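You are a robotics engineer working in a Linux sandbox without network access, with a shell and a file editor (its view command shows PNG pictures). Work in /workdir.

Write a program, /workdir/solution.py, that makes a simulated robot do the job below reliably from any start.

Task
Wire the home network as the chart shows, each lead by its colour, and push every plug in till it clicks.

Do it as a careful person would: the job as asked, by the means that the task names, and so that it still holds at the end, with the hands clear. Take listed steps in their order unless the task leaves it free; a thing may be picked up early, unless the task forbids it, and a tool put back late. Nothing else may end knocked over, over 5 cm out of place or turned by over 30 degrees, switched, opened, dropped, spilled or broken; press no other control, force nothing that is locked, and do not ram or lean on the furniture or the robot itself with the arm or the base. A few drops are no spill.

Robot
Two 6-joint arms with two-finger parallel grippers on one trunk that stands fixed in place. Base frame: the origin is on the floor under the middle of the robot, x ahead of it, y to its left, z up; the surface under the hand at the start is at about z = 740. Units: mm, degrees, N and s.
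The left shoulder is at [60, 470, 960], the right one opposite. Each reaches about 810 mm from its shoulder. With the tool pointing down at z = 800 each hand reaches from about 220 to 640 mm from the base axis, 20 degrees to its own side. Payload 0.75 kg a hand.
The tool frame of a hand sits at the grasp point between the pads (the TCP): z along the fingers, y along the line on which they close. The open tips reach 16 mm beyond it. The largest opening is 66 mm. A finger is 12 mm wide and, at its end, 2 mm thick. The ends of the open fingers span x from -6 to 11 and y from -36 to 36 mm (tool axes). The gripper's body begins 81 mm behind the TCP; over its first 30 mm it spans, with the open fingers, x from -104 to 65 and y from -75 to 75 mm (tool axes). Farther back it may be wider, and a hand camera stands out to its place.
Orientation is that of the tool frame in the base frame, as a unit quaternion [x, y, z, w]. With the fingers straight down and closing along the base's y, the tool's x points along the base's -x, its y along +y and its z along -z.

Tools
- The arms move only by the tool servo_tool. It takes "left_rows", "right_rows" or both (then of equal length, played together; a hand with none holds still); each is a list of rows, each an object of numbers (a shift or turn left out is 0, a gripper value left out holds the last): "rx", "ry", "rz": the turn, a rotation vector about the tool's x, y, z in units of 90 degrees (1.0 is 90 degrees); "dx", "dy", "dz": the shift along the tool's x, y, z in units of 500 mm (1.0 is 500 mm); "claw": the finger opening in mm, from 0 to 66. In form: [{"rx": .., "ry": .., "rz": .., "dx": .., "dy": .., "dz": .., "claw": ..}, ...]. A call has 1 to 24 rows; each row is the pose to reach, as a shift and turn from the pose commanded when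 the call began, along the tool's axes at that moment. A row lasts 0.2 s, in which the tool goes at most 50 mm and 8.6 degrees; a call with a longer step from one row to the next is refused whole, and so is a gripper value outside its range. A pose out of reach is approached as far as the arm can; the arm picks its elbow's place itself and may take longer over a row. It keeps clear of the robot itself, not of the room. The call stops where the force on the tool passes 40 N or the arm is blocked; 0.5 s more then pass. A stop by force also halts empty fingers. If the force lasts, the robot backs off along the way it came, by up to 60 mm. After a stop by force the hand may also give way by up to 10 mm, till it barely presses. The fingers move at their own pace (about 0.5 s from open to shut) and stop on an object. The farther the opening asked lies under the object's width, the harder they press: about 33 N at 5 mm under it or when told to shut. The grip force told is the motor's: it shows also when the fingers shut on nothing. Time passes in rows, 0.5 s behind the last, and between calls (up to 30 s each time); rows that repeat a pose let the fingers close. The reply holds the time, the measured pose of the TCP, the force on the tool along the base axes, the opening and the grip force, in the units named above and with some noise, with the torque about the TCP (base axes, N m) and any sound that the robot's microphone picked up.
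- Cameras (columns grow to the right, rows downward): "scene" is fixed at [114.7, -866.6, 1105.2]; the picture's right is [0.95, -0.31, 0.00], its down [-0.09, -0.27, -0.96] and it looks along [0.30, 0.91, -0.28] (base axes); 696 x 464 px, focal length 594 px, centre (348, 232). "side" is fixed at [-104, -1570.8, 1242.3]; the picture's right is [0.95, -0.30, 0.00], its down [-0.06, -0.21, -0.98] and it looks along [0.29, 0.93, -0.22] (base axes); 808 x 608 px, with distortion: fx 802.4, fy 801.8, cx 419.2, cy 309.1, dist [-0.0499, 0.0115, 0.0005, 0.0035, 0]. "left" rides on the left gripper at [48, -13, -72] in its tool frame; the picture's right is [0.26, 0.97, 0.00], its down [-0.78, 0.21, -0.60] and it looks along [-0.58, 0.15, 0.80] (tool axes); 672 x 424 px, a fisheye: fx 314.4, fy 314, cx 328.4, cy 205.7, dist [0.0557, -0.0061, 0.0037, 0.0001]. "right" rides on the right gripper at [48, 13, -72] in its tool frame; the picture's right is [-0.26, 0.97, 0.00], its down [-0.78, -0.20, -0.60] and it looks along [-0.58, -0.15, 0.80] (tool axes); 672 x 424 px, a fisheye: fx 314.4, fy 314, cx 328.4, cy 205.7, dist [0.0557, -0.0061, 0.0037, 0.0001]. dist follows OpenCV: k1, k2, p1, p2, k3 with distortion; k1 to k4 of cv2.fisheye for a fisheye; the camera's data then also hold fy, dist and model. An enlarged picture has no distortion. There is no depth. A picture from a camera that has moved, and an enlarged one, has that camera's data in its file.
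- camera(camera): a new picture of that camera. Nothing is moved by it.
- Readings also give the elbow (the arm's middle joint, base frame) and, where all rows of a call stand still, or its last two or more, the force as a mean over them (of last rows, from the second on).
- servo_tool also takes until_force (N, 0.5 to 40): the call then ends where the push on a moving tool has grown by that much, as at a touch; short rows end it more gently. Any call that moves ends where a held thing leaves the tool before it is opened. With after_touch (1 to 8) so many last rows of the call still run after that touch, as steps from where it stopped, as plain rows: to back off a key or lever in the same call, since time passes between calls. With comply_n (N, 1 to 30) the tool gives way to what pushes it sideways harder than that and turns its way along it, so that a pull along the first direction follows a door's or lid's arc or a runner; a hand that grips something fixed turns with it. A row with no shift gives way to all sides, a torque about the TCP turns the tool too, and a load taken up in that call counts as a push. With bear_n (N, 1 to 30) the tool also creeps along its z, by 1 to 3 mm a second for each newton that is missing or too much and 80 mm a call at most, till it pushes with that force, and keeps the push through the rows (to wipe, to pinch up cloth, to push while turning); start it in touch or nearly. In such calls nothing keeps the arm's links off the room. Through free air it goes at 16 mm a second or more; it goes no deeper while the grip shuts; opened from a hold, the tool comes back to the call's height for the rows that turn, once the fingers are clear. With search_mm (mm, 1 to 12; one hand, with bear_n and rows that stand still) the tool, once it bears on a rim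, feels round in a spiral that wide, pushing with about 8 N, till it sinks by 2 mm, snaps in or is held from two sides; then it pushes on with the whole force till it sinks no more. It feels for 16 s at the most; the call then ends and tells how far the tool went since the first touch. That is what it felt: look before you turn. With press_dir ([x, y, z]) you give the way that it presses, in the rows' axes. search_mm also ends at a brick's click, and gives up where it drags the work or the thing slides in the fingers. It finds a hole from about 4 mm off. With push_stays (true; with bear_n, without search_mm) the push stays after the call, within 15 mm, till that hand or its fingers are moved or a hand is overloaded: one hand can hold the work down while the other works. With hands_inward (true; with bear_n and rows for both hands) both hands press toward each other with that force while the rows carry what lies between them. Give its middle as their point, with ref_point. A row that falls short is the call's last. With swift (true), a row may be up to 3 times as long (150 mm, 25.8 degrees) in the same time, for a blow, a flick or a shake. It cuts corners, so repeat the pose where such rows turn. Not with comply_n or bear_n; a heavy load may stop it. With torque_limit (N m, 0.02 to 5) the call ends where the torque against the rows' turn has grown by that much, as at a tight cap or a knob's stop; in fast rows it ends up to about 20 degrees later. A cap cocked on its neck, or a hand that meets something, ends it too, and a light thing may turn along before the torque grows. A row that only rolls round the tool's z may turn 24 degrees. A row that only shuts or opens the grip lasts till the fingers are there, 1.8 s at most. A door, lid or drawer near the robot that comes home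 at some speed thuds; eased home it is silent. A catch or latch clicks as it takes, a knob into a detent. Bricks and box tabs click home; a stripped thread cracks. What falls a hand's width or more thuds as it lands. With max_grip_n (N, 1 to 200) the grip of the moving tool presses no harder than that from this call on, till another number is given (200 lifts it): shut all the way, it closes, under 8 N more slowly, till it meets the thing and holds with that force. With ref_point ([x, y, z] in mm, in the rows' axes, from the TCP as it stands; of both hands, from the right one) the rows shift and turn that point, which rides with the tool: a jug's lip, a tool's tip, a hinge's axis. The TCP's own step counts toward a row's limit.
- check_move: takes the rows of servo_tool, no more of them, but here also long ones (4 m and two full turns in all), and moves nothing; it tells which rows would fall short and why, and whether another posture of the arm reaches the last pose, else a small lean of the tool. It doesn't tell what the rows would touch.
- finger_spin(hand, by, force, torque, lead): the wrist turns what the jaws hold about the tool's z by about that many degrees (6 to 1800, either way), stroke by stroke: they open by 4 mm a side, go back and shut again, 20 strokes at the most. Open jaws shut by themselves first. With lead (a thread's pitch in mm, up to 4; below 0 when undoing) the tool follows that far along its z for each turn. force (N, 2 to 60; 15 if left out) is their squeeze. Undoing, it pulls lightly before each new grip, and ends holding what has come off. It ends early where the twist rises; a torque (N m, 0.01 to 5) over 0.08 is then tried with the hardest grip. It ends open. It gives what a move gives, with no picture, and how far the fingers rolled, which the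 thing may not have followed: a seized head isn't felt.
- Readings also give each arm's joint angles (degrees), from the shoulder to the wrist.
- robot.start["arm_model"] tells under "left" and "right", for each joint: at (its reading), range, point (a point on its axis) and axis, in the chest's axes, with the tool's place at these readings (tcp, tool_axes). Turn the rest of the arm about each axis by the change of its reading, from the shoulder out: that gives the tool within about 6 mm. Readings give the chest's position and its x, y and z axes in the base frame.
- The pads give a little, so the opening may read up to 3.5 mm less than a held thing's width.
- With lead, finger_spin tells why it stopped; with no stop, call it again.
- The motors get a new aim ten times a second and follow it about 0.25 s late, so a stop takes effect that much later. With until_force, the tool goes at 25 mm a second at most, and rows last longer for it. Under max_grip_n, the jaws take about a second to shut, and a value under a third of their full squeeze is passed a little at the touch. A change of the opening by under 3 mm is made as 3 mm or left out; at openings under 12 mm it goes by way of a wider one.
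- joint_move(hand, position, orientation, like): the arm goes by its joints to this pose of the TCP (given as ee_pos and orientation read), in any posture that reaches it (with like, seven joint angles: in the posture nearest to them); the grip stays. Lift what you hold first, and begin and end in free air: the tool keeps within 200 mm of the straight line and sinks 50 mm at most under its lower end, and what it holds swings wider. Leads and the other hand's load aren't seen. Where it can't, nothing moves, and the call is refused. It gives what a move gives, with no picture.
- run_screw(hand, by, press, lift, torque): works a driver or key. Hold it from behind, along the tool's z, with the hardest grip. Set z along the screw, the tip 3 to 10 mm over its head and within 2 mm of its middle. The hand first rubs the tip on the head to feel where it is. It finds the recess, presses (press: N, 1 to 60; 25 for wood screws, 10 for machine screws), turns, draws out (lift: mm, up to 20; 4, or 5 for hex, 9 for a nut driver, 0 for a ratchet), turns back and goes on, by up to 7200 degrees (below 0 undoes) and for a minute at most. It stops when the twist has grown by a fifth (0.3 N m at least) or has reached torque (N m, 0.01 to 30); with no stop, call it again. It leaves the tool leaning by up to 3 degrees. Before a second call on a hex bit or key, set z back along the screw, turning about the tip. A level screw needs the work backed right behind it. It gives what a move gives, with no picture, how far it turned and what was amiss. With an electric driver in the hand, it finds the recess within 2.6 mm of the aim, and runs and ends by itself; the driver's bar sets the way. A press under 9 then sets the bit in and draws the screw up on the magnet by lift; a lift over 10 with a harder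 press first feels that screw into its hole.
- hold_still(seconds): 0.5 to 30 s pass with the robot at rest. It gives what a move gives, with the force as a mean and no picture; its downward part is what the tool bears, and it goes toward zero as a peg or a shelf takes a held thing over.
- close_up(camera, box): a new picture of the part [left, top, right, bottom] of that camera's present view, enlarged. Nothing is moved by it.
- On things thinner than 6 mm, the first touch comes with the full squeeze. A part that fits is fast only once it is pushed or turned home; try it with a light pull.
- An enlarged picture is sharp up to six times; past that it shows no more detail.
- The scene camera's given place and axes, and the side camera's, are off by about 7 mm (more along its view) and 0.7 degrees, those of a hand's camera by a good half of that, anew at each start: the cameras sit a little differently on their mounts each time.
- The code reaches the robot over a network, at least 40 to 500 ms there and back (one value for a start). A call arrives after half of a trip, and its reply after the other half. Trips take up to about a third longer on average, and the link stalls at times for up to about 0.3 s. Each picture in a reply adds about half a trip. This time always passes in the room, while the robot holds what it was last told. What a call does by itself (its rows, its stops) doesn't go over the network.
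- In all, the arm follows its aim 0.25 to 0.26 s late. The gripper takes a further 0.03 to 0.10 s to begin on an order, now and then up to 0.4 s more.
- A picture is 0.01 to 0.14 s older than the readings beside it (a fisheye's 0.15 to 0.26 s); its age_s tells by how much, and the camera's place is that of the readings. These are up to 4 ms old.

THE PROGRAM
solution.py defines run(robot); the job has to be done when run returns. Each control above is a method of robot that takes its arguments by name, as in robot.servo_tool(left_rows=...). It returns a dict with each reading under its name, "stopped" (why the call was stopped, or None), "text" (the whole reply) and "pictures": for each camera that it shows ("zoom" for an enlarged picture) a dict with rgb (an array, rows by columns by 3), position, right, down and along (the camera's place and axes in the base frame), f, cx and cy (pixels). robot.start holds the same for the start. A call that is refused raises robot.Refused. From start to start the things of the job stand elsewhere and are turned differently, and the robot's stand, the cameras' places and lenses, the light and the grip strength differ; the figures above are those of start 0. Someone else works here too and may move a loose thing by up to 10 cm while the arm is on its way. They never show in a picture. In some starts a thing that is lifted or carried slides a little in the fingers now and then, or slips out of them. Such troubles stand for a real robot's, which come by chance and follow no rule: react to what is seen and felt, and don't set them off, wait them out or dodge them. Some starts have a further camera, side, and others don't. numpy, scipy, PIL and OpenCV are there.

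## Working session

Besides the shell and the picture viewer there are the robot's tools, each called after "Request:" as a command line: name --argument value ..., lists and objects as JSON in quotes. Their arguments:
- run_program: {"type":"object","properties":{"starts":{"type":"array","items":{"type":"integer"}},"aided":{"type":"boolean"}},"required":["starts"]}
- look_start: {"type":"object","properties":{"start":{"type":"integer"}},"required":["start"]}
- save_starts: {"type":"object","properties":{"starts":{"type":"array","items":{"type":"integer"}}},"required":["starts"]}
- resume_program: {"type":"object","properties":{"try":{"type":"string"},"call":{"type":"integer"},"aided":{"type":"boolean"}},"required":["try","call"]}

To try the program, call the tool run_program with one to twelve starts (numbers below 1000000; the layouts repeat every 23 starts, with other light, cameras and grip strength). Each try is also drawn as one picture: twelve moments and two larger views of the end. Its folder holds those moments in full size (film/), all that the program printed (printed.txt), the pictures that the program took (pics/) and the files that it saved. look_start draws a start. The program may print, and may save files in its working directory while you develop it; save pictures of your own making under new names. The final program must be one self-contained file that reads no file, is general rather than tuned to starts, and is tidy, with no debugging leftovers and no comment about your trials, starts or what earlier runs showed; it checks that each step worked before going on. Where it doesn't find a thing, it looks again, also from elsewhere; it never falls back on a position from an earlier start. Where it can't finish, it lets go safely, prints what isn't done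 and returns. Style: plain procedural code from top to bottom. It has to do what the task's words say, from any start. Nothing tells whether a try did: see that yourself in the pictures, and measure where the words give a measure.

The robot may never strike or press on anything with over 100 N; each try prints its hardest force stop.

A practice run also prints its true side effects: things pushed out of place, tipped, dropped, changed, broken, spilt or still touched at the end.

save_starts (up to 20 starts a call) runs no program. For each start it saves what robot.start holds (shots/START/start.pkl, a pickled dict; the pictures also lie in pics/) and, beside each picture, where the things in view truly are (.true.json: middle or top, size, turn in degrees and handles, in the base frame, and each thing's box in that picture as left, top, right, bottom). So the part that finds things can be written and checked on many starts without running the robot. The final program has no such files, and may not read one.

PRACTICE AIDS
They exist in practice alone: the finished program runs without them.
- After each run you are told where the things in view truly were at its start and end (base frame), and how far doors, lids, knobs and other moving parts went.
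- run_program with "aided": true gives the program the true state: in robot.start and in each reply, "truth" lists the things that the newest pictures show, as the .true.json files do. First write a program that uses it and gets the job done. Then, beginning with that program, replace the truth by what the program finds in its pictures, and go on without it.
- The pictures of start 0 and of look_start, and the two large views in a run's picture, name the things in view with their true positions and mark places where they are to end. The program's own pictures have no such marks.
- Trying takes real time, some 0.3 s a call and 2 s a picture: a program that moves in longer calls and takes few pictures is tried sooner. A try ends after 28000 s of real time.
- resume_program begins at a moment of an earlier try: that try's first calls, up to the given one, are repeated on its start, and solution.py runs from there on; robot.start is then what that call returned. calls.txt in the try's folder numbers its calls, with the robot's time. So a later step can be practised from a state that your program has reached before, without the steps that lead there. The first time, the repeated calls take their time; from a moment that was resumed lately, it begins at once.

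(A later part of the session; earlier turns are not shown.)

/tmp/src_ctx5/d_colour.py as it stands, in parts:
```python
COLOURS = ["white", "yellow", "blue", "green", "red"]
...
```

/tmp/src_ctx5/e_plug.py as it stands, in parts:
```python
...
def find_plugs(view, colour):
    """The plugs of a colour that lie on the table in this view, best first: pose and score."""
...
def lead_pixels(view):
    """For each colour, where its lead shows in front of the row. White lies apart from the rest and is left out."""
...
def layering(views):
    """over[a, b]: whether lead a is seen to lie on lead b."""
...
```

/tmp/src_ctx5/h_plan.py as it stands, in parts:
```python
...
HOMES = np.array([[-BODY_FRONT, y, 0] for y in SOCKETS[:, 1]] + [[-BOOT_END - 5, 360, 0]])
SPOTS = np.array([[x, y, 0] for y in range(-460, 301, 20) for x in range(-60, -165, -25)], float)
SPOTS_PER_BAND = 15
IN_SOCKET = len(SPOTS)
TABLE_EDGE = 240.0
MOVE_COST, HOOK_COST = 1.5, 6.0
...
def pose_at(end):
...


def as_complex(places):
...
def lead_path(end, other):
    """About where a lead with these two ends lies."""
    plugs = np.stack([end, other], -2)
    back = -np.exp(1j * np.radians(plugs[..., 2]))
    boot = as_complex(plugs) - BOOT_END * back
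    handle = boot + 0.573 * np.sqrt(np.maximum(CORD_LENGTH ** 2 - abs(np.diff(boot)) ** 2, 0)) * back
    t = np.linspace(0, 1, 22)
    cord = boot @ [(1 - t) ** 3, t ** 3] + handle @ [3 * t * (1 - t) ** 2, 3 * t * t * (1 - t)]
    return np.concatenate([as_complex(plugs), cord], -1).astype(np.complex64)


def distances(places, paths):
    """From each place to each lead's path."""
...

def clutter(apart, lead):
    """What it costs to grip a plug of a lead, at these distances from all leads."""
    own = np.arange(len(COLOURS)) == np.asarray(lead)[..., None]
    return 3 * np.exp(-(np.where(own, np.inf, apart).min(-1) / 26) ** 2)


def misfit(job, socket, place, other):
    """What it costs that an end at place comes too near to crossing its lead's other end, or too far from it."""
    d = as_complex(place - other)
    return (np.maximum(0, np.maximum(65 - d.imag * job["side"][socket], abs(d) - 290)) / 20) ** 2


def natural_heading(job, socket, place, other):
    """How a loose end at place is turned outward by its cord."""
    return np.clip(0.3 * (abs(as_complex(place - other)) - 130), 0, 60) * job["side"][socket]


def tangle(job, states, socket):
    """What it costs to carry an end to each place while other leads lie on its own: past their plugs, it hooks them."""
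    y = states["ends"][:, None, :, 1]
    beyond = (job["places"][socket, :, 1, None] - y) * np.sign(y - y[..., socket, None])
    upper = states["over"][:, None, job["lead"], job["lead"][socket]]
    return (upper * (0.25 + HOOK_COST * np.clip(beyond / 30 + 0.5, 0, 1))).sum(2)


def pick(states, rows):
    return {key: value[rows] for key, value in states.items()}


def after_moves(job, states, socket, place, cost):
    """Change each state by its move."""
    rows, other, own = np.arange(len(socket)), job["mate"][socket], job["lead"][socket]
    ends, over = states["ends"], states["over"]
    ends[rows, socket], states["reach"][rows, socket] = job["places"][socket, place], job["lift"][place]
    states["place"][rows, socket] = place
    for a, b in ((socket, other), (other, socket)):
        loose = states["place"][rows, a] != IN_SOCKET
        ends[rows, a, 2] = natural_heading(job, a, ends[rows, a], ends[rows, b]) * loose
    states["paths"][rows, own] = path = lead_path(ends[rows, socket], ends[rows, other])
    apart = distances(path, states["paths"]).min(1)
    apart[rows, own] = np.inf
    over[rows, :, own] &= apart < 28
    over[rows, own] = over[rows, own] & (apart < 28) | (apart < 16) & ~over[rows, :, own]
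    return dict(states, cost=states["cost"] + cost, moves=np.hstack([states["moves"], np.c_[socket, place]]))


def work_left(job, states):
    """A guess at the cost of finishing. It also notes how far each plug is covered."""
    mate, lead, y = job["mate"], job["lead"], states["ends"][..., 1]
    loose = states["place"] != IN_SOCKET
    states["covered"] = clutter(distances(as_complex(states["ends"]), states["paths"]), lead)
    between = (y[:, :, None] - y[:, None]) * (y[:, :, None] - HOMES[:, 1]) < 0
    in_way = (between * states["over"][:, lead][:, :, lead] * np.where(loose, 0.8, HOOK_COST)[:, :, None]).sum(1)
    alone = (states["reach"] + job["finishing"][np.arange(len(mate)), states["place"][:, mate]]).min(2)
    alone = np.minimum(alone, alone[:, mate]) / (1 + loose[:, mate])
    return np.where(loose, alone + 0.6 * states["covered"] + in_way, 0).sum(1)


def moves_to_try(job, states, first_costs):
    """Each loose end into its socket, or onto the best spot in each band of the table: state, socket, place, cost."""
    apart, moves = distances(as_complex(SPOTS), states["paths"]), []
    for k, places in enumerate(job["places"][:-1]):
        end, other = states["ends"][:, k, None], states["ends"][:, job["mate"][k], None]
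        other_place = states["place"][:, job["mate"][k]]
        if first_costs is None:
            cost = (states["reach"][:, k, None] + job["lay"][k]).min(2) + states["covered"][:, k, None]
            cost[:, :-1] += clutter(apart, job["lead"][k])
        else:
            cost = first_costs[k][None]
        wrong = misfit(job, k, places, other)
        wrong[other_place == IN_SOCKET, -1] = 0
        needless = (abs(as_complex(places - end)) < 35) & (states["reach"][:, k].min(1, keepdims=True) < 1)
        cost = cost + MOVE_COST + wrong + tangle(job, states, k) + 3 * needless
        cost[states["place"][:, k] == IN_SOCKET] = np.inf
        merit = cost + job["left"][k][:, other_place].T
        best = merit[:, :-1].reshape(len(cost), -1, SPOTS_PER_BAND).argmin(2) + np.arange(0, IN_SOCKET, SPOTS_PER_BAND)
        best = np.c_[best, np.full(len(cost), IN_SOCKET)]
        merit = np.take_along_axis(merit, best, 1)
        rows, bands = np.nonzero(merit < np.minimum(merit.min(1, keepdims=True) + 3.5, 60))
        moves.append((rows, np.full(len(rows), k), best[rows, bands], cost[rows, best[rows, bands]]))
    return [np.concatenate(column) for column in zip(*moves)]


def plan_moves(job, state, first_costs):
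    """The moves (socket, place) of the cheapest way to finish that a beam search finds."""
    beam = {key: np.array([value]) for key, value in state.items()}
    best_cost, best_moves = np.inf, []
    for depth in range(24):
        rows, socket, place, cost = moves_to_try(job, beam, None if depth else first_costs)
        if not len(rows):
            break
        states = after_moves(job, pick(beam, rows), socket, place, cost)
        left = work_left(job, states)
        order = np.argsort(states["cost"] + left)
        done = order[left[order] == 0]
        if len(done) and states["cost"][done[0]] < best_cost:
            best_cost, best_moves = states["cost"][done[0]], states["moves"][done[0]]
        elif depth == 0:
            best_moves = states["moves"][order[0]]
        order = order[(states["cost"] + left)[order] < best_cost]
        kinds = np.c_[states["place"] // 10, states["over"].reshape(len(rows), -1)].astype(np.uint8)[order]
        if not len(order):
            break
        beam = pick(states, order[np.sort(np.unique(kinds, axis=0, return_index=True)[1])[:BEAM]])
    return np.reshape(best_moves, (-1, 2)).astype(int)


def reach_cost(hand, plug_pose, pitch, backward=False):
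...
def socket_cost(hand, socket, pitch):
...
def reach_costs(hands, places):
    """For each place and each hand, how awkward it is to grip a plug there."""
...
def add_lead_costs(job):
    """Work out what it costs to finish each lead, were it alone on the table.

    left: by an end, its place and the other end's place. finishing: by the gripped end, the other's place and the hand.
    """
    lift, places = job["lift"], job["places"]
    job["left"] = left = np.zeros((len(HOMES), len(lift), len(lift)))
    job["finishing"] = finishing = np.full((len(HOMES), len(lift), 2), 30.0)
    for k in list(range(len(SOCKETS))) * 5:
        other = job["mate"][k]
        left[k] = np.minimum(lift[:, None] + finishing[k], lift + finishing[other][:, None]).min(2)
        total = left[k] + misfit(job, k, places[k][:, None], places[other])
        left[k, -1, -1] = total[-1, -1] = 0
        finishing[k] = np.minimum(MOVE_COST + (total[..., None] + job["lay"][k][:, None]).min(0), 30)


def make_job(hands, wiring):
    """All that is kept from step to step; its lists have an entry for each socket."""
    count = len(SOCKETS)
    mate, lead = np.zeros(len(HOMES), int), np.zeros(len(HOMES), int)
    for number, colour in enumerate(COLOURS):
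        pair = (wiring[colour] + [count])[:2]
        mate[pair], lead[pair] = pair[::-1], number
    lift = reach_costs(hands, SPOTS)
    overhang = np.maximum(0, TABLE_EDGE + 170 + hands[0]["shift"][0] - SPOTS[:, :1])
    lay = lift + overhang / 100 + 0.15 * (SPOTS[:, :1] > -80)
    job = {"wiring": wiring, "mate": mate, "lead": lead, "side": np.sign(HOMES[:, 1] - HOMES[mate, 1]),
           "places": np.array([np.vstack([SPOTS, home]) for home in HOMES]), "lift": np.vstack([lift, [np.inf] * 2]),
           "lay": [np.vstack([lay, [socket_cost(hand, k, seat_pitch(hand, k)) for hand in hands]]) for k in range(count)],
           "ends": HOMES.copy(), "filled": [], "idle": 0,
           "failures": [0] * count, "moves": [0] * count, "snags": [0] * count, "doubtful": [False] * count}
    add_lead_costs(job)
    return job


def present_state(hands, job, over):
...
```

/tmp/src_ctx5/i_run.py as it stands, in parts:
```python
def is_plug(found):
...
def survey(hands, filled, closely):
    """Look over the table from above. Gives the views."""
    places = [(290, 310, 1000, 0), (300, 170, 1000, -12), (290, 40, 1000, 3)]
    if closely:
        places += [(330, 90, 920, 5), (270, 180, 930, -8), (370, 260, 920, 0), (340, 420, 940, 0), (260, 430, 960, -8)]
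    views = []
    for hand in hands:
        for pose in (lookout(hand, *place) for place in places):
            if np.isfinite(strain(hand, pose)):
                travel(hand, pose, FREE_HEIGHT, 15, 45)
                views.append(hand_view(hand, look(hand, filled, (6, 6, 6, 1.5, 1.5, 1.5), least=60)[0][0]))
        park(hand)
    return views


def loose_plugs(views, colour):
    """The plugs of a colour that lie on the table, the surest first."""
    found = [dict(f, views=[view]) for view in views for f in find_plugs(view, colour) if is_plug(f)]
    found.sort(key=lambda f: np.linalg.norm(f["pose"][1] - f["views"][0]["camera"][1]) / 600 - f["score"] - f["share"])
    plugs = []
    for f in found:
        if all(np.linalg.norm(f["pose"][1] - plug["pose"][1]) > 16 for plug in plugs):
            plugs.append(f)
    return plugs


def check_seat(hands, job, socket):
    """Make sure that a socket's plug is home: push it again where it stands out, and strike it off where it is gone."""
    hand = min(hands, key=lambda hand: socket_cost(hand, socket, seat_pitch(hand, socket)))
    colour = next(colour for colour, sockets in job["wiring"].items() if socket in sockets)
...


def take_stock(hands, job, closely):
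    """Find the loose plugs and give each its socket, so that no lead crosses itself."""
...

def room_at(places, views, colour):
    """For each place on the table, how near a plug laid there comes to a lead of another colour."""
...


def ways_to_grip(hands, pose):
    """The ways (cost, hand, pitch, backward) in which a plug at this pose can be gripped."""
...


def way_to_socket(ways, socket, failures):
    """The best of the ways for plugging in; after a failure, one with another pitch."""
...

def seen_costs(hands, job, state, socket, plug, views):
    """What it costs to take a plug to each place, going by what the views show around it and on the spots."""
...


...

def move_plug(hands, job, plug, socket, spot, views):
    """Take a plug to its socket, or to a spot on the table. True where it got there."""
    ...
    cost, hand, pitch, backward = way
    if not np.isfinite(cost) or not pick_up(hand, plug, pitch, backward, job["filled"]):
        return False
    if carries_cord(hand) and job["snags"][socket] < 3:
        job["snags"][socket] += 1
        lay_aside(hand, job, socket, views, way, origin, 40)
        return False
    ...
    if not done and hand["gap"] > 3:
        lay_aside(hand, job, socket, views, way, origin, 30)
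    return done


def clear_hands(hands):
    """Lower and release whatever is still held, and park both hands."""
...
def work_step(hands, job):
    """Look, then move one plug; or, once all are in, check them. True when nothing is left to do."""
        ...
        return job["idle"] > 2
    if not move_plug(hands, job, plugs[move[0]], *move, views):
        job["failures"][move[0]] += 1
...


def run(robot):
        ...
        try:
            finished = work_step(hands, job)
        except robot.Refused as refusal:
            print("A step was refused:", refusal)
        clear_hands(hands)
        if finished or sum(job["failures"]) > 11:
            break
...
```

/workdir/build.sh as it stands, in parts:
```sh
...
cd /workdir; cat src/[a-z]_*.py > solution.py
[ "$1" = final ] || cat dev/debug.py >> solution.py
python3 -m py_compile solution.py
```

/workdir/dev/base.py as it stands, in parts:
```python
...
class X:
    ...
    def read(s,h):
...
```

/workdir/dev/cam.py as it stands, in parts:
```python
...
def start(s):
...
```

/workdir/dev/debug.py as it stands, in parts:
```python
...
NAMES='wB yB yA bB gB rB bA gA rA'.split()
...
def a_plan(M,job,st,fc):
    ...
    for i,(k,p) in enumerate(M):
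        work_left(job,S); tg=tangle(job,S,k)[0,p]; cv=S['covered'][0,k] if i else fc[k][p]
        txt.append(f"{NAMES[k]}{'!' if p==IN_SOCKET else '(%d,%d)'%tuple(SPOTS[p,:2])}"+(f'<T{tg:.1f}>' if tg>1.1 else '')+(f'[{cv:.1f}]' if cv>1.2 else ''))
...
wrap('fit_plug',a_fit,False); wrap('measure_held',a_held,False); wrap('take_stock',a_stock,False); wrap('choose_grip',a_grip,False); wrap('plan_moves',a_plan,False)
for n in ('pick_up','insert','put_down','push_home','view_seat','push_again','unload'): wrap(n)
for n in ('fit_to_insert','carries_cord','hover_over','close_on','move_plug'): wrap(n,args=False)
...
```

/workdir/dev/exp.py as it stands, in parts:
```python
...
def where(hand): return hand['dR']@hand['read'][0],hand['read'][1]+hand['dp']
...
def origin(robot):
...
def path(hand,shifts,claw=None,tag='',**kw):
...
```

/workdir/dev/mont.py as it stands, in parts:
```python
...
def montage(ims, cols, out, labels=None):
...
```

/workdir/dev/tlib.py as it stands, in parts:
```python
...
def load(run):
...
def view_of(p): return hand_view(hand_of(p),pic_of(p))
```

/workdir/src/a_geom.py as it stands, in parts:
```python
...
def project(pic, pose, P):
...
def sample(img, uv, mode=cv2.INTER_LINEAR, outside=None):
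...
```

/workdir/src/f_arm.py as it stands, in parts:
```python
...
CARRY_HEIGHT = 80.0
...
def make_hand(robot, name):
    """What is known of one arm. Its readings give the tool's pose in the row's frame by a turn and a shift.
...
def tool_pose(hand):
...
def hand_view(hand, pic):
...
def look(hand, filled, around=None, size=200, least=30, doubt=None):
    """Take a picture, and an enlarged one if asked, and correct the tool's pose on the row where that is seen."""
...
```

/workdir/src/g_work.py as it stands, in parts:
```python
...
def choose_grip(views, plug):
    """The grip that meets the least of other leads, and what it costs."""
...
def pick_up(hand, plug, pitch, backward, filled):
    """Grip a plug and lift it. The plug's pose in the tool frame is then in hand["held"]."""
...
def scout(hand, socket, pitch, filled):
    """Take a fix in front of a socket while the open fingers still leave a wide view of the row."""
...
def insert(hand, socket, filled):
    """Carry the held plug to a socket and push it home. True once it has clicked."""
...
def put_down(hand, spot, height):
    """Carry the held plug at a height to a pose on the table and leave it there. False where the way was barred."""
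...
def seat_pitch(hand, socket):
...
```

```bash
cd /workdir && python3 - <<'EOF'
def sub(path, old, new):
    s=open(path).read()
    assert s.count(old)==1, (path, s.count(old), old[:60])
    open(path,'w').write(s.replace(old,new))
def cut(path, start, end, new):
    s=open(path).read()
    i=s.index(start); j=s.index(end,i) if end else len(s)
    open(path,'w').write(s[:i]+new+s[j:])
h='src/h_plan.py'
sub(h,'for x in range(-60, -165, -25)], float)\nSPOTS_PER_BAND = 15','for x in (-60, -85, -110, -135)], float)\nSPOTS_PER_BAND = 12')
sub(h,'''    return np.concatenate([as_complex(plugs), cord], -1).astype(np.complex64)
''','''    return np.concatenate([as_complex(plugs)[..., :1], cord, as_complex(plugs)[..., 1:]], -1).astype(np.complex64)


def traced(path, points):
    """A lead's path, bent onto the points of the table where the lead is seen."""
    if len(points) < 20:
        return path
    orders = np.arange(1, 6)
    bends = np.pad(np.sin(np.pi * np.linspace(0, 1, len(path) - 2)[:, None] * orders), ((1, 1), (0, 0)))
    shares = np.r_[np.full(len(points), len(path) / len(points)), np.ones(len(path))]
    bent = path
    for reach in (80, 60, 40, 30, 20, 20):
        apart = abs(points[:, None] - bent)
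        rows, targets = np.r_[apart.argmin(1), np.arange(len(path))], np.r_[points, points[apart.argmin(0)]]
        weighted = bends[rows].T * shares / (1 + (abs(targets - bent[rows]) / reach) ** 2)
        bent = path + bends @ np.linalg.solve(weighted @ bends[rows] + 0.1 * np.diag(orders ** 2),
                                              weighted @ (targets - path[rows]))
    return bent.astype(np.complex64)
''')
sub(h,'''def clutter(apart, lead):''','''def enclosed(places, paths):
    """Whether each place lies inside each lead's loop, whose open side reaches up to the row."""
    places, paths = places[..., None, None], paths[..., None, :, :]
    beside = paths.imag > places.imag
    behind = (paths.real[..., 1:] + paths.real[..., :-1]) / 2 < places.real
    return np.logical_xor.reduce((beside[..., 1:] != beside[..., :-1]) & behind, axis=-1)


def clutter(apart, lead):''')
cut(h,'    d = as_complex(place - other)\n','\n\n\ndef natural_heading','''    d = as_complex(place - other)
    excess = [(65 - d.imag * job["side"][socket]) / 20, (abs(d) - 250) / 35, (abs(d.real) - 100) / 25]
    return (np.maximum(excess, 0) ** 2).sum(0)''')
cut(h,'def tangle(','def pick(','''def tangle(job, states, socket, inside):
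    """What it costs to carry an end to each place while other leads lie on its own: across them, it hooks them.

    inside tells for each state, place and lead whether the place is enclosed by the lead.
    """
    own, y = job["lead"][socket], states["ends"][:, None, :, 1]
    crossed = inside != enclosed(as_complex(states["ends"][:, socket, None]), states["paths"])
    passed = (job["places"][socket, :, 1, None] - y) * (y - y[..., socket, None]) > 0
    return (((0.5 + HOOK_COST * crossed) * states["over"][:, None, :, own]).sum(2)
            + 0.2 * HOOK_COST * (passed & states["over"][:, None, job["lead"], own]).sum(2))


''')
sub(h,'''job["places"][socket, place], job["lift"][place]
    states["place"][rows, socket] = place
''','''job["places"][socket, place], job["lift"][socket, place]
    states["place"][rows, socket], states["weight"][rows, socket], states["askew"][rows, socket] = place, 1, 0
''')
cut(h,'def work_left(','def plan_moves(','''def work_left(job, states):
    """A guess at the cost of finishing. It also notes how far each plug is covered."""
    mate, lead, ends, paths = job["mate"], job["lead"], as_complex(states["ends"]), states["paths"]
    loose = states["place"] != IN_SOCKET
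    states["covered"] = clutter(distances(ends, paths), lead) * states["weight"]
    crossed = enclosed(ends, paths) != enclosed(as_complex(HOMES), paths[..., [0, 12, -1]])
    movable = np.stack([loose[:, lead == k].any(1) for k in range(len(COLOURS))], 1)[:, None]
    in_way = (crossed * states["over"][:, :, lead].swapaxes(1, 2) * np.where(movable, 1.0, HOOK_COST)).sum(2)
    alone = (states["reach"] + job["finishing"][np.arange(len(mate)), states["place"][:, mate]]).min(2)
    alone = np.minimum(alone, alone[:, mate]) / (1 + loose[:, mate])
    return np.where(loose, alone + 0.7 * states["covered"] + in_way, 0).sum(1)


def moves_to_try(job, states, delays):
    """Each loose end into its socket, or onto the best spot in each band of the table: state, socket, place, cost."""
    apart, moves = distances(as_complex(SPOTS), states["paths"]), []
    inside = enclosed(as_complex(np.vstack([SPOTS, HOMES])), states["paths"])
    for k, places in enumerate(job["places"][:-1]):
        end, other = states["ends"][:, k, None], states["ends"][:, job["mate"][k], None]
        other_place = states["place"][:, job["mate"][k]]
        cost = (states["reach"][:, k, None] + job["lay"][k]).min(2) + states["covered"][:, k, None] + delays[k]
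        cost[:, :-1] += clutter(apart, job["lead"][k]) + 0.25 * job["moves"][k]
        cost[:, -1] += states["askew"][:, k]
        wrong = misfit(job, k, places, other)
        wrong[other_place == IN_SOCKET, -1] = 0
        needless = (abs(as_complex(places - end)) < 35) & (states["askew"][:, k] + states["reach"][:, k].min(1) < 1)[:, None]
        cost += MOVE_COST + wrong + tangle(job, states, k, inside[:, np.r_[:IN_SOCKET, IN_SOCKET + k]]) + 3 * needless
        cost[states["place"][:, k] == IN_SOCKET] = np.inf
        merit = cost + job["left"][k][:, other_place].T
        best = merit[:, :-1].reshape(len(cost), -1, SPOTS_PER_BAND).argmin(2) + np.arange(0, IN_SOCKET, SPOTS_PER_BAND)
        best = np.c_[best, np.full(len(cost), IN_SOCKET)]
        merit = np.take_along_axis(merit, best, 1)
        rows, bands = np.nonzero(merit < np.minimum(merit.min(1, keepdims=True) + 3.5, 60))
        moves.append((rows, np.full(len(rows), k), best[rows, bands], cost[rows, best[rows, bands]]))
    return [np.concatenate(column) for column in zip(*moves)]


''')
sub(h,'''def plan_moves(job, state, first_costs):
    """The moves (socket, place) of the cheapest way to finish that a beam search finds."""
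    beam = {key: np.array([value]) for key, value in state.items()}
''','''def plan_moves(job, state, delays):
    """The moves (socket, place) of the cheapest way to finish that a beam search finds.

    delays holds for each socket what it costs in addition to move its plug first.
    """
    beam = {key: np.array([value]) for key, value in state.items()}
    work_left(job, beam)
''')
sub(h,'moves_to_try(job, beam, None if depth else first_costs)','moves_to_try(job, beam, np.zeros(len(delays)) if depth else delays)')
sub(h,'''    job["left"] = left = np.zeros((len(HOMES), len(lift), len(lift)))
    job["finishing"] = finishing = np.full((len(HOMES), len(lift), 2), 30.0)''','''    job["left"] = left = np.zeros((len(HOMES), IN_SOCKET + 1, IN_SOCKET + 1))
    job["finishing"] = finishing = np.full((len(HOMES), IN_SOCKET + 1, 2), 30.0)''')
sub(h,'np.minimum(lift[:, None] + finishing[k], lift + finishing[other][:, None])','np.minimum(lift[k][:, None] + finishing[k], lift[other] + finishing[other][:, None])')
cut(h,'    lift = reach_costs(hands, SPOTS)\n',None,'''    side = np.sign(HOMES[:, 1] - HOMES[mate, 1]).astype(int)
    straight = reach_costs(hands, SPOTS)
    turned = {s: np.minimum(reach_costs(hands, SPOTS + 30 * s * Z), straight + 6) for s in (1, -1)}
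    lift = [(straight + np.maximum(straight, turned[s])) / 2 for s in side]
    overhang = np.maximum(0, TABLE_EDGE + 170 + hands[0]["shift"][0] - SPOTS[:, :1])
    lay = [np.vstack([lift[k] + overhang / 100 + 0.15 * (SPOTS[:, :1] > -80),
                      [socket_cost(hand, k, seat_pitch(hand, k)) for hand in hands]]) for k in range(count)]
    job = {"wiring": wiring, "mate": mate, "lead": lead, "side": side, "lay": lay,
           "lift": np.pad(lift, ((0, 0), (0, 1), (0, 0)), constant_values=np.inf),
           "places": np.array([np.vstack([SPOTS, home]) for home in HOMES]), "ends": HOMES.copy(), "filled": [], "idle": 0,
           "failures": [0] * count, "moves": [0] * count, "snags": [0] * count, "doubtful": [False] * count}
    add_lead_costs(job)
    return job


''')
r='src/i_run.py'
s=open(r).read(); open(r,'w').write(s.lstrip('\n'))
sub(r,'''    places = [(290, 310, 1000, 0), (300, 170, 1000, -12), (290, 40, 1000, 3)]
    if closely:
        places += [(330, 90, 920, 5), (270, 180, 930, -8), (370, 260, 920, 0), (340, 420, 940, 0), (260, 430, 960, -8)]
''','''    places = [(290, 40, 1000, 3), (300, 170, 1000, -12), (290, 310, 1000, 0)]
    if closely:
        places += [(330, 90, 920, 5), (270, 180, 930, -8), (370, 260, 920, 0), (340, 420, 940, 0), (260, 430, 960, -8)]
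''')
sub(r,'''                views.append(hand_view(hand, look(hand, filled, (6, 6, 6, 1.5, 1.5, 1.5), least=60)[0][0]))''',
'''                pics, located = look(hand, filled, least=60)
                views.append(dict(hand_view(hand, pics[0]), located=located))''')
cut(r,'    found = [dict(f, views=[view]) for view in views','def check_seat(','''    found = [dict(f, view=view, merit=f["score"] + f["share"] + 0.3 * view["located"]
                  - np.linalg.norm(f["pose"][1] - view["camera"][1]) / 600)
             for view in views for f in find_plugs(view, colour) if is_plug(f)]
    plugs = []
    for f in sorted(found, key=lambda f: -f["merit"]):
        if all(np.linalg.norm(f["pose"][1] - plug["pose"][1]) > (16 if f["view"] is plug["view"] else 35) for plug in plugs):
            plugs.append(f)
    return plugs


''')
cut(r,'def room_at(','def ways_to_grip(','''def lead_paths(job, views):
    """Where each lead lies."""
    grid = np.stack(np.broadcast_arrays(np.arange(-300.0, -25, 3)[:, None], np.arange(-600.0, 500, 3)[None], 5.0), -1)
    shown = np.zeros((len(COLOURS),) + grid.shape[:2], bool)
    for view in views:
        uv, near = project(view["pic"], view["camera"], grid), abs(grid[..., 1] - view["camera"][1][1]) < 200
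        shown |= [near & (sample(lead.astype(np.uint8), uv, cv2.INTER_NEAREST, 0) > 0) for lead in lead_pixels(view)]
    first = [job["wiring"][colour][0] for colour in COLOURS]
    paths = lead_path(job["ends"][first], job["ends"][job["mate"][first]])
    return np.array([traced(path, as_complex(grid[cells])) for path, cells in zip(paths, shown)])


''')
cut(r,'def seen_costs(','def move_plug(','''def present_state(hands, job, plugs, views):
    """The state that the plan starts from.

    weight scales what a plug's cover costs to what the views show around it; askew is what it costs in addition to
    take it from where it lies straight to its socket.
    """
    ends, count = job["ends"], len(HOMES)
    place = abs(as_complex(ends[:, None] - SPOTS)).argmin(1)
    place[job["filled"] + [-1]] = IN_SOCKET
    reach = np.where(place[:, None] == IN_SOCKET, np.inf, np.full((count, 2), 3.0))
    weight, askew, covered = np.ones(count), np.zeros(count), clutter(distances(as_complex(ends), job["paths"]), job["lead"])
    for k, plug in plugs.items():
        ways = ways_to_grip(hands, plug["pose"])
        reach[k] = [min([way[0] for way in ways if way[1] is hand] + [20]) for hand in hands]
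        askew[k] = np.clip(way_to_socket(ways, k, 0)[0] - (reach[k] + job["lay"][k][-1]).min(), 0, 20)
        weight[k] = min(0.4 + 0.7 * choose_grip([plug["view"]], plug)[0] / (covered[k] + 0.3), 3)
    return {"ends": ends, "place": place, "over": layering(views), "paths": job["paths"], "reach": reach,
            "weight": weight, "askew": askew, "cost": 0.0, "moves": np.zeros(0, int)}


def choose_move(hands, job, plugs, views):
    """The socket whose plug is moved next and the spot where it is laid (None for the socket itself), if any."""
    job["paths"] = lead_paths(job, views)
    delays = [min(0.7 * failures, 1.4) if k in plugs else np.inf for k, failures in enumerate(job["failures"])]
    moves = plan_moves(job, present_state(hands, job, plugs, views), delays)
    if not len(moves):
        return None
    socket, place = moves[0].tolist()
    return socket, None if place == IN_SOCKET else SPOTS[place]


def lay_aside(hand, job, socket, way, origin, within):
    """Lay the held plug on the clearest place within a distance of origin that keeps its lead in shape."""
    offsets = np.array([[a, b, 0] for a in (-1, -0.5, 0, 0.5, 1) for b in (-1, -0.5, 0, 0.5, 1)])
    places = np.r_[origin[:2], 0] + within * offsets
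    places[:, 0] = np.minimum(places[:, 0], SPOTS[:, 0].max())
    costs = clutter(distances(as_complex(places), job["paths"]), job["lead"][socket]) + np.linalg.norm(offsets, axis=1) / 3
    costs += misfit(job, socket, places, job["ends"][job["mate"][socket]]) / 4
    costs += [min(reach_cost(hand, pose_at([*place[:2], origin[2]]), *way[2:]), 20) for place in places]
    put_down(hand, pose_at([*places[costs.argmin(), :2], origin[2]]), min(tool_pose(hand)[1][2], CARRY_HEIGHT))


''')
sub(r,'def move_plug(hands, job, plug, socket, spot, views):','def move_plug(hands, job, plug, socket, spot):')
sub(r,'''    if not np.isfinite(cost) or not pick_up(hand, plug, pitch, backward, job["filled"]):
        return False
''','''    if not np.isfinite(cost):
        return False
    if spot is None:
        scout(hand, socket, pitch, job["filled"])
    if not pick_up(hand, plug, pitch, backward, job["filled"]):
        return False
''')
sub(r,'lay_aside(hand, job, socket, views, way, origin, 40)','lay_aside(hand, job, socket, way, origin, 40)')
sub(r,'lay_aside(hand, job, socket, views, way, origin, 30)','lay_aside(hand, job, socket, way, origin, 30)')
sub(r,'*move, views)','*move)')
d='dev/debug.py'
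sub(d,'''tg=tangle(job,S,k)[0,p]; cv=S['covered'][0,k] if i else fc[k][p]''','''tg=tangle(job,S,k,enclosed(as_complex(job['places'][k]),S['paths']))[0,p]; cv=S['covered'][0,k]''')
sub(d,"for n in ('pick_up','insert',","for n in ('scout','pick_up','insert',")
EOF
./build.sh; cat > dev/t_trace.py <<'EOF'
"""Replay surveys of a run: plugs, traced paths, plan."""
import sys,re; sys.path.insert(0,'/workdir/dev')
from tlib import *
import tlib
class R_: pass
r=R_(); r.start=start(0)
hands=[make_hand(r,'right'),make_hand(r,'left')]
wiring=dict(white=[0],yellow=[1,2],blue=[3,6],green=[4,7],red=[5,8]); NAMES='wB yB yA bB gB rB bA gA rA'.split()
G=np.stack(np.broadcast_arrays(np.arange(20,-340,-1.4)[:,None],np.arange(400,-480,-1.4)[None],5.),-1); ims=[]; lab=[]
for arg in sys.argv[1:]:
    run,calls=arg.split(':'); calls=[int(c) for c in calls.split(',')]; L=load(run); P=L['pics']; idx=[]
    for h in hands: h['shift']=-L['O']
    job=make_job(hands,wiring)
    for l in open(f'/workdir/runs/{run}/log.txt'):
        m=re.search(r'look pic (\d+) \w+ (\w+)',l)
        if m and P[int(m[1])]['tool'][1][2]>170: idx.append((int(m[1]),m[2]=='True'))
        m=re.search(r'stock \w+ filled (\[.*?\])',l)
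        if m: job['filled']=eval(m[1])
        m=re.search(r'\[(\d+)\] plan (.*)',l)
        if m and int(m[1]) in calls:
            views=[dict(view_of(P[i]),located=ok) for i,ok in idx[-6:]]
            tlib.survey=lambda *a:views; tlib.check_seat=lambda *a:None; tlib.park=lambda *a:None
            plugs,_=take_stock(hands,job,False); t1=time.time(); job['paths']=lead_paths(job,views); st=present_state(hands,job,plugs,views); t2=time.time()
            M=plan_moves(job,st,[0 if k in plugs else np.inf for k in range(9)]); t3=time.time()
            S={k:np.array([v]) for k,v in st.items()}; txt=[]
            for k,p in M:
                work_left(job,S); tg=tangle(job,S,k,enclosed(as_complex(job['places'][k]),S['paths']))[0,p]; cv=S['covered'][0,k]
                txt.append(f"{NAMES[k]}{'!' if p==IN_SOCKET else '(%d,%d)'%tuple(SPOTS[p,:2])}"+(f'<T{tg:.1f}>' if tg>1.1 else '')+(f'[{cv:.1f}]' if cv>1.2 else ''))
                S=after_moves(job,S,np.array([k]),np.array([p]),0)
            print(run,m[1],f'{t2-t1:.1f}s {t3-t2:.0f}s',' '.join(txt),'| w',np.round(st['weight'][:9],1),'askew',np.round(st['askew'][:9],1),flush=True)
            im=np.zeros(G.shape[:2]+(3,),np.uint8); best=np.full(G.shape[:2],1e9)
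            for v in views:
                uv=project(v['pic'],v['camera'],G); seen=sample((~v['mask']).astype(np.uint8),uv,cv2.INTER_NEAREST,0)>0
                d=np.where(seen,abs(G[...,1]-v['camera'][1][1])+(0 if v['located'] else 120),1e9); k=d<best; im[k]=sample(v['pic']['rgb'],uv)[k][:,::-1]; best=np.minimum(best,d)
            for q in job['paths'].ravel(): cv2.circle(im,(int((400-q.imag)/1.4),int((20-q.real)/1.4)),1,(0,0,0),-1)
            ims.append(im); lab.append(f'{run} {m[1]}')
montage(ims,2,'/workdir/viz/a.png',lab)
EOF
grep -h "\] plan" runs/016_start19/log.txt | sed -E 's/\] plan.*//; s/\[//' | tr '\n' ' '; python3 dev/t_trace.py 016_start8:23,147,504,542,597,1001
```

```text
26 65 102 151 190 229 282 326 378 417 472 510 550 598 683 727 776 816 855 895 936 974 1012 1052 1092 1132 1171 1209 1248 1296 1336 1374 1414 1452 1503 1537 1638 016_start8 23 1.3s 8s yA(-60,-240) gB(-110,60) yA(-135,-100) yB(-85,140) yA! wB! rB! bB(-110,-40) yB! rA(-85,-240) bA! rA! gA(-135,-100) bB! gB![1.6] gA! | w [0.4 1.9 2.6 0.4 0.4 0.5 0.4 0.5 0.9] askew [ 0.   0.   0.1 20.   0.2  0.3  0.1 20.   0. ]
016_start8 147 1.2s 7s rB! gA(-135,20)[3.9] yB(-85,140) yA! bB(-110,-40) bA(-110,-220) yB! rA(-85,-300) bA! rA! gA(-135,-100) bB! gB! gA! | w [1.  1.6 1.7 0.4 0.4 0.4 0.4 2.2 1.7] askew [ 0.   0.   0.  20.   0.1  0.3  0.1 20.   0. ]
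016_start8 504 1.3s 4s rA(-85,-140) bB(-110,-40) rA(-85,-240) bA! rA! gA(-135,-100) bB! gB! gA! yA! | w [1.  1.  0.4 0.4 0.4 1.  0.4 0.4 0.4] askew [ 0.   0.   0.  20.   0.3  0.   0.  20.   0. ]
016_start8 542 1.2s 3s bB(-85,-120) rA(-85,-220) bA! bB(-110,-40) rA! gA(-135,-100) bB! gB! gA! yA! | w [1.  1.  0.4 0.4 0.4 1.  0.4 0.4 0.4] askew [ 0.   0.   0.  20.   0.3  0.   0.  20.   0. ]
016_start8 597 1.2s 3s bB(-60,-160) bA(-135,-220) bB(-110,-40)<T7.7> bA(-135,-120)[1.2] bA! bB! gA(-110,-100) gB! gA! yA! | w [1.  1.  0.4 0.4 0.4 1.  0.4 0.4 1. ] askew [ 0.   0.   0.  20.   0.3  0.   0.  20.   0. ]
016_start8 1001 1.1s 0s bA(-135,-320)<T2.2> bB(-85,-80)[3.5] bA(-135,-220)<T1.7> bB(-60,-40) bA(-135,-280)[2.9] bA!<T6.5> bB!<T7.7>[2.6] | w [1.  1.  1.  1.8 1.  1.  0.4 1.  1. ] askew [ 0.  0.  0. 20.  0.  0.  0.  0.  0.]
```

View /workdir/viz/a.png

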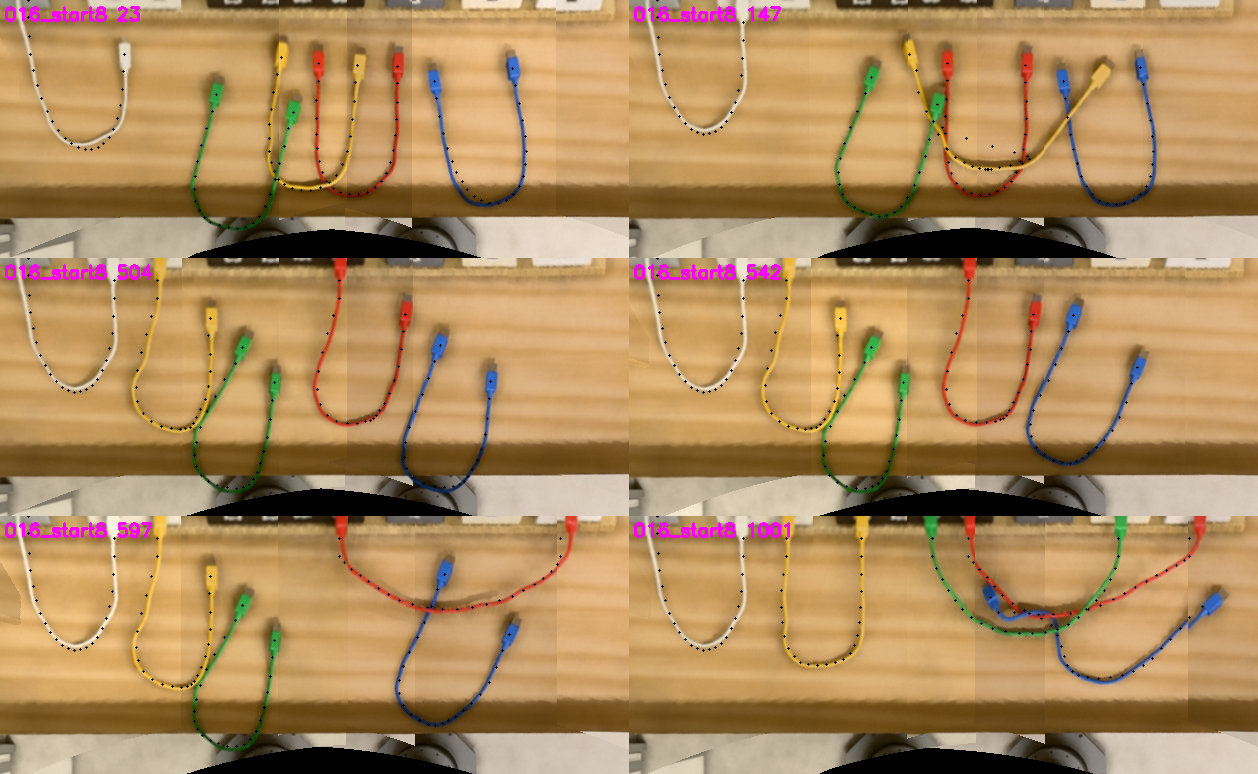

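```bash
cd /workdir && sed -i "s/for q in job\['paths'\].ravel(): cv2.circle(im,(int((400-q.imag)\/1.4),int((20-q.real)\/1.4)),1,(0,0,0),-1)/for pa,col in zip(job['paths'],((0,0,0),(0,90,90),(255,255,0),(0,60,0),(255,0,255))): cv2.polylines(im,[np.c_[(400-pa.imag)\/1.4,(20-pa.real)\/1.4].astype(np.int32)],False,col,1)/" dev/t_trace.py && python3 dev/t_trace.py 016_start8:147 016_start19:26,282,550,776,974 016_start9:$(grep -h "\] plan" runs/016_start9/log.txt | sed -E 's/\] plan.*//; s/\[//' | sed -n '1p;9p' | tr '\n' ',' | sed 's/,$//') | cut -c1-260
```

```text
016_start8 147 1.3s 8s rB! gA(-135,20)[3.9] yB(-85,140) yA! bB(-110,-40) bA(-110,-220) yB! rA(-85,-300) bA! rA! gA(-135,-100) bB! gB! gA! | w [1.  1.6 1.7 0.4 0.4 0.4 0.4 2.2 1.7] askew [ 0.   0.   0.  20.   0.1  0.3  0.1 20.   0. ]
016_start19 26 1.4s 10s gB(-110,200) wB! yB! gB(-85,60) rA(-85,-300) bA(-60,-360) gA(-110,-160) gB(-85,100) yA! gB![1.4] rB! gA! bB(-85,-120) bA! bB(-110,0) bB! rA![1.2] | w [0.4 0.8 1.  0.4 0.4 1.1 0.4 0.4 0.4] askew [ 0.1  0.   0.2 20.   0.3  0.1  1.7  0.   
016_start19 282 1.5s 5s bA(-85,-220) bB(-110,0) rB! bA! bB! rA! gA(-110,-80) gB! gA! wB! | w [0.4 1.  1.  0.4 0.5 0.4 0.4 1.2 1.3] askew [ 0.1  0.   0.  20.   1.3  0.1  0.  20.   0. ]
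016_start19 550 1.3s 2s bA(-85,-240) bB(-110,0) bA! bB! rA! gA(-110,-80) gB! gA! | w [1.  1.  1.  0.4 0.7 1.  0.4 1.3 0.4] askew [ 0.   0.   0.  20.   1.1  0.   0.  20.   0. ]
016_start19 776 1.2s 1s gA(-110,-80) gB(-110,0) gB(-60,-20) gA! gB(-60,-240) bB(-60,-120) bB(-110,0)<T7.7>[2.2] bB! gB! | w [1.  1.  1.  0.4 0.7 1.  1.  0.4 1. ] askew [ 0.   0.   0.  20.   1.2  0.   0.  20.   0. ]
016_start19 974 1.1s 0s gB(-110,20)<T2.9> gA(-110,-80) gB! gA! bB(-110,0)<T3.4> bB! | w [1.  1.  1.  0.4 0.4 1.  1.  0.4 1. ] askew [ 0.   0.   0.  20.   0.3  0.   0.   0.1  0. ]
016_start9 23 1.3s 5s wB! bB(-85,-80) bA! yB! yA(-85,120) rA! gA(-110,-220) bB(-85,0) bB! gB! gA! rB! yA! | w [0.4 0.4 0.4 0.4 0.6 0.4 0.4 0.4 0.4] askew [ 0.1  0.   0.  20.   0.4  0.1  0.   0.   0. ]
016_start9 431 1.3s 1s gB(-85,20)[2.1] gA(-60,-220) gB! gA! bA(-60,-200) bB! bA! | w [1.  1.  1.  0.4 1.2 1.  0.4 0.4 1. ] askew [0.  0.  0.  0.  0.4 0.  0.  0.  0. ]
```

View /workdir/viz/a.png

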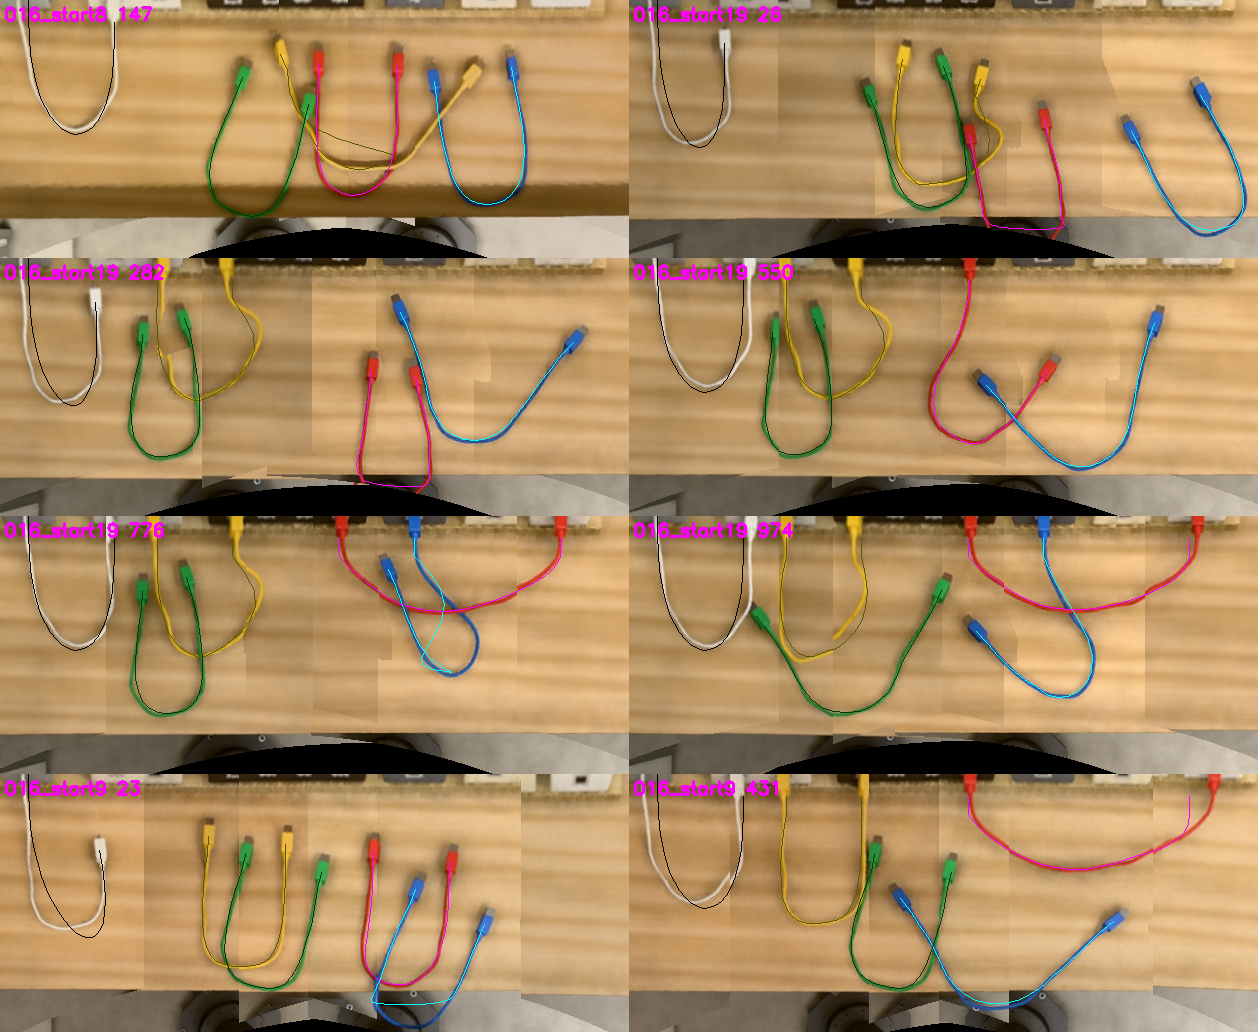

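```bash
cd /workdir && python3 - <<'EOF'
def sub(path, old, new):
    s=open(path).read()
    assert s.count(old)==1, (path, s.count(old), old[:60])
    open(path,'w').write(s.replace(old,new))
h='src/h_plan.py'; r='src/i_run.py'
sub(h,'np.where(movable, 1.0, HOOK_COST)','np.where(movable, 1.3, 1.3 * HOOK_COST)')
sub(h,'for reach in (80, 60, 40, 30, 20, 20):','for reach in np.linspace(80, 20, 16):')
sub(r,'''    paths = lead_path(job["ends"][first], job["ends"][job["mate"][first]])
''','''    ends = job["ends"] * [1, 1, 0.5]
    paths = lead_path(ends[first], ends[job["mate"][first]])
''')
sub(r,'''            finished = work_step(hands, job)
        except robot.Refused as refusal:
            print("A step was refused:", refusal)
        clear_hands(hands)
''','''            finished = work_step(hands, job)
        except robot.Refused as refusal:
            print("A step was refused:", refusal)
        clear_hands(hands)
''')
EOF
python3 dev/t_trace.py 016_start8:147,597 016_start19:776,974 | cut -c1-200
```

```text
016_start8 147 1.3s 9s rB! gB(-85,200) yB(-85,140) gA(-85,80) bB(-110,-40) yA(-85,20) bA(-110,-220) rA(-85,-300) bA! yB! rA! gB(-85,140)[1.4] gA(-135,-100) yA! bB! gB! gA! | w [1.  1.6 1.7 0.4 0.4 0.4
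016_start8 597 1.2s 3s bB(-60,-160) bA(-135,-220) bB(-110,-40)<T7.7> bA(-135,-120)[1.2] bA! bB! gA(-110,-100) gB! yA! gA! | w [1.  1.  0.4 0.4 0.4 1.  0.4 0.4 1. ] askew [ 0.   0.   0.  20.   0.3  0. 
016_start19 776 1.1s 0s gA(-110,-80) gB(-110,0) gB(-60,-20) gA! gB(-60,-240) bB(-60,-120) bB(-110,0)<T7.7>[2.2] bB! gB! | w [1.  1.  1.  0.4 0.7 1.  1.  0.4 1. ] askew [ 0.   0.   0.  20.   1.2  0.   
016_start19 974 1.2s 0s gB(-110,20)<T2.9> gA(-110,-80) gB! gA! bB(-110,0)<T3.4> bB! | w [1.  1.  1.  0.4 0.4 1.  1.  0.4 1. ] askew [ 0.   0.   0.  20.   0.3  0.   0.   0.1  0. ]
```

View /workdir/viz/a.png

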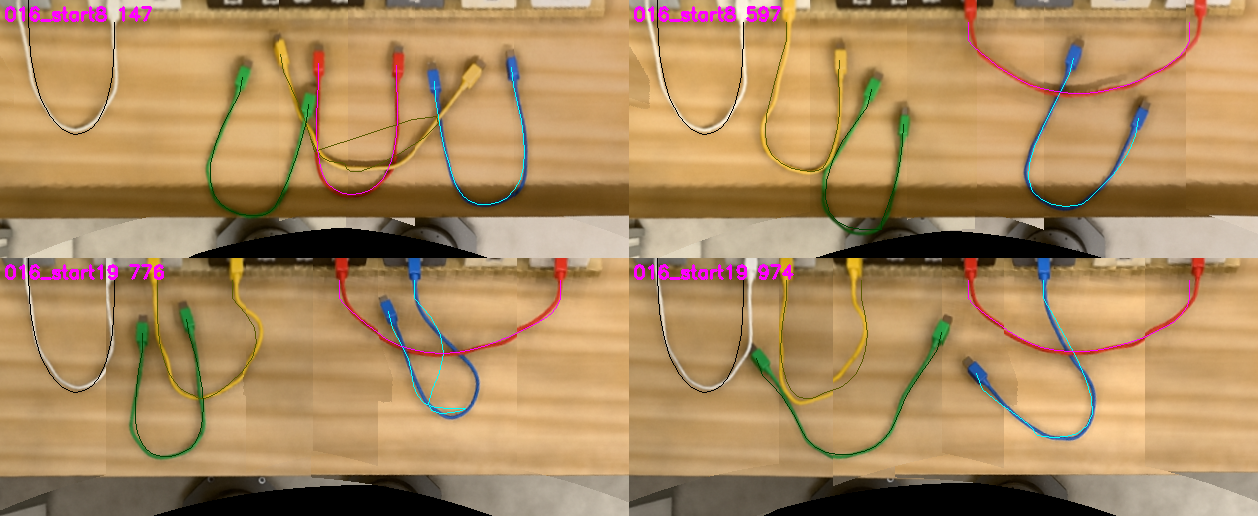

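```bash
cd /workdir && python3 - <<'EOF'
def sub(path, old, new):
    s=open(path).read()
    assert s.count(old)==1, (path, s.count(old), old[:60])
    open(path,'w').write(s.replace(old,new))
h='src/h_plan.py'; r='src/i_run.py'
sub(h,'''    for reach in np.linspace(80, 20, 16):''','''    for reach in np.geomspace(200, 20, 16):''')
sub(h,'''weighted @ bends[rows] + 0.1 * np.diag(orders ** 2),
                                              weighted @ (targets - path[rows]))''','''weighted @ bends[rows] + np.diag(orders ** 4) * (reach / 300) ** 2,
                                              weighted @ (targets - path[rows]))''')
sub(h,'''        cost += MOVE_COST + wrong + tangle(job, states, k, inside[:, np.r_[:IN_SOCKET, IN_SOCKET + k]]) + 3 * needless
''','''        hooks = tangle(job, states, k, inside[:, np.r_[:IN_SOCKET, IN_SOCKET + k]])
        cost += MOVE_COST + wrong + hooks + 3 * needless
''')
sub(h,'''        merit = np.take_along_axis(merit, best, 1)
''','''        merit = np.take_along_axis(merit - np.minimum(hooks, hooks[:, -1:]), best, 1)
''')
sub(r,'''    ends = job["ends"] * [1, 1, 0.5]
    paths = lead_path(ends[first], ends[job["mate"][first]])
''','''    paths = lead_path(job["ends"][first], job["ends"][job["mate"][first]])
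''')
EOF
python3 dev/t_trace.py 016_start8:147,597 016_start19:776,974 | cut -c1-200
```

```text
016_start8 147 1.2s 6s rB! gA(-135,0)[3.5] yB(-85,140) yA! yB! bB(-110,-40) rA(-85,-240) bA! rA! gA(-135,-100) bB! gB! gA! | w [1.  1.6 1.6 0.4 0.4 0.4 0.4 2.1 1.7] askew [ 0.   0.   0.  20.   0.1  0.
016_start8 597 1.2s 2s bB(-110,-80)<T6.5> bA! bB! gA(-110,-100) gB! gA! yA! | w [1.  1.  0.4 0.4 0.4 1.  0.4 0.4 1. ] askew [ 0.   0.   0.  20.   0.3  0.   0.  20.   0. ]
016_start19 776 1.1s 0s bB(-110,0)<T7.7> bB! gA(-110,-80) gB! gA! | w [1.  1.  1.  0.4 0.7 1.  1.  0.4 1. ] askew [ 0.   0.   0.  20.   1.2  0.   0.  20.   0. ]
016_start19 974 1.1s 0s gB(-110,20)<T2.9> gA(-110,-80) gB! gA! bB(-110,0)<T3.4> bB! | w [1.  1.  1.  0.4 0.4 1.  1.  0.4 1. ] askew [ 0.   0.   0.  20.   0.3  0.   0.   0.1  0. ]
```

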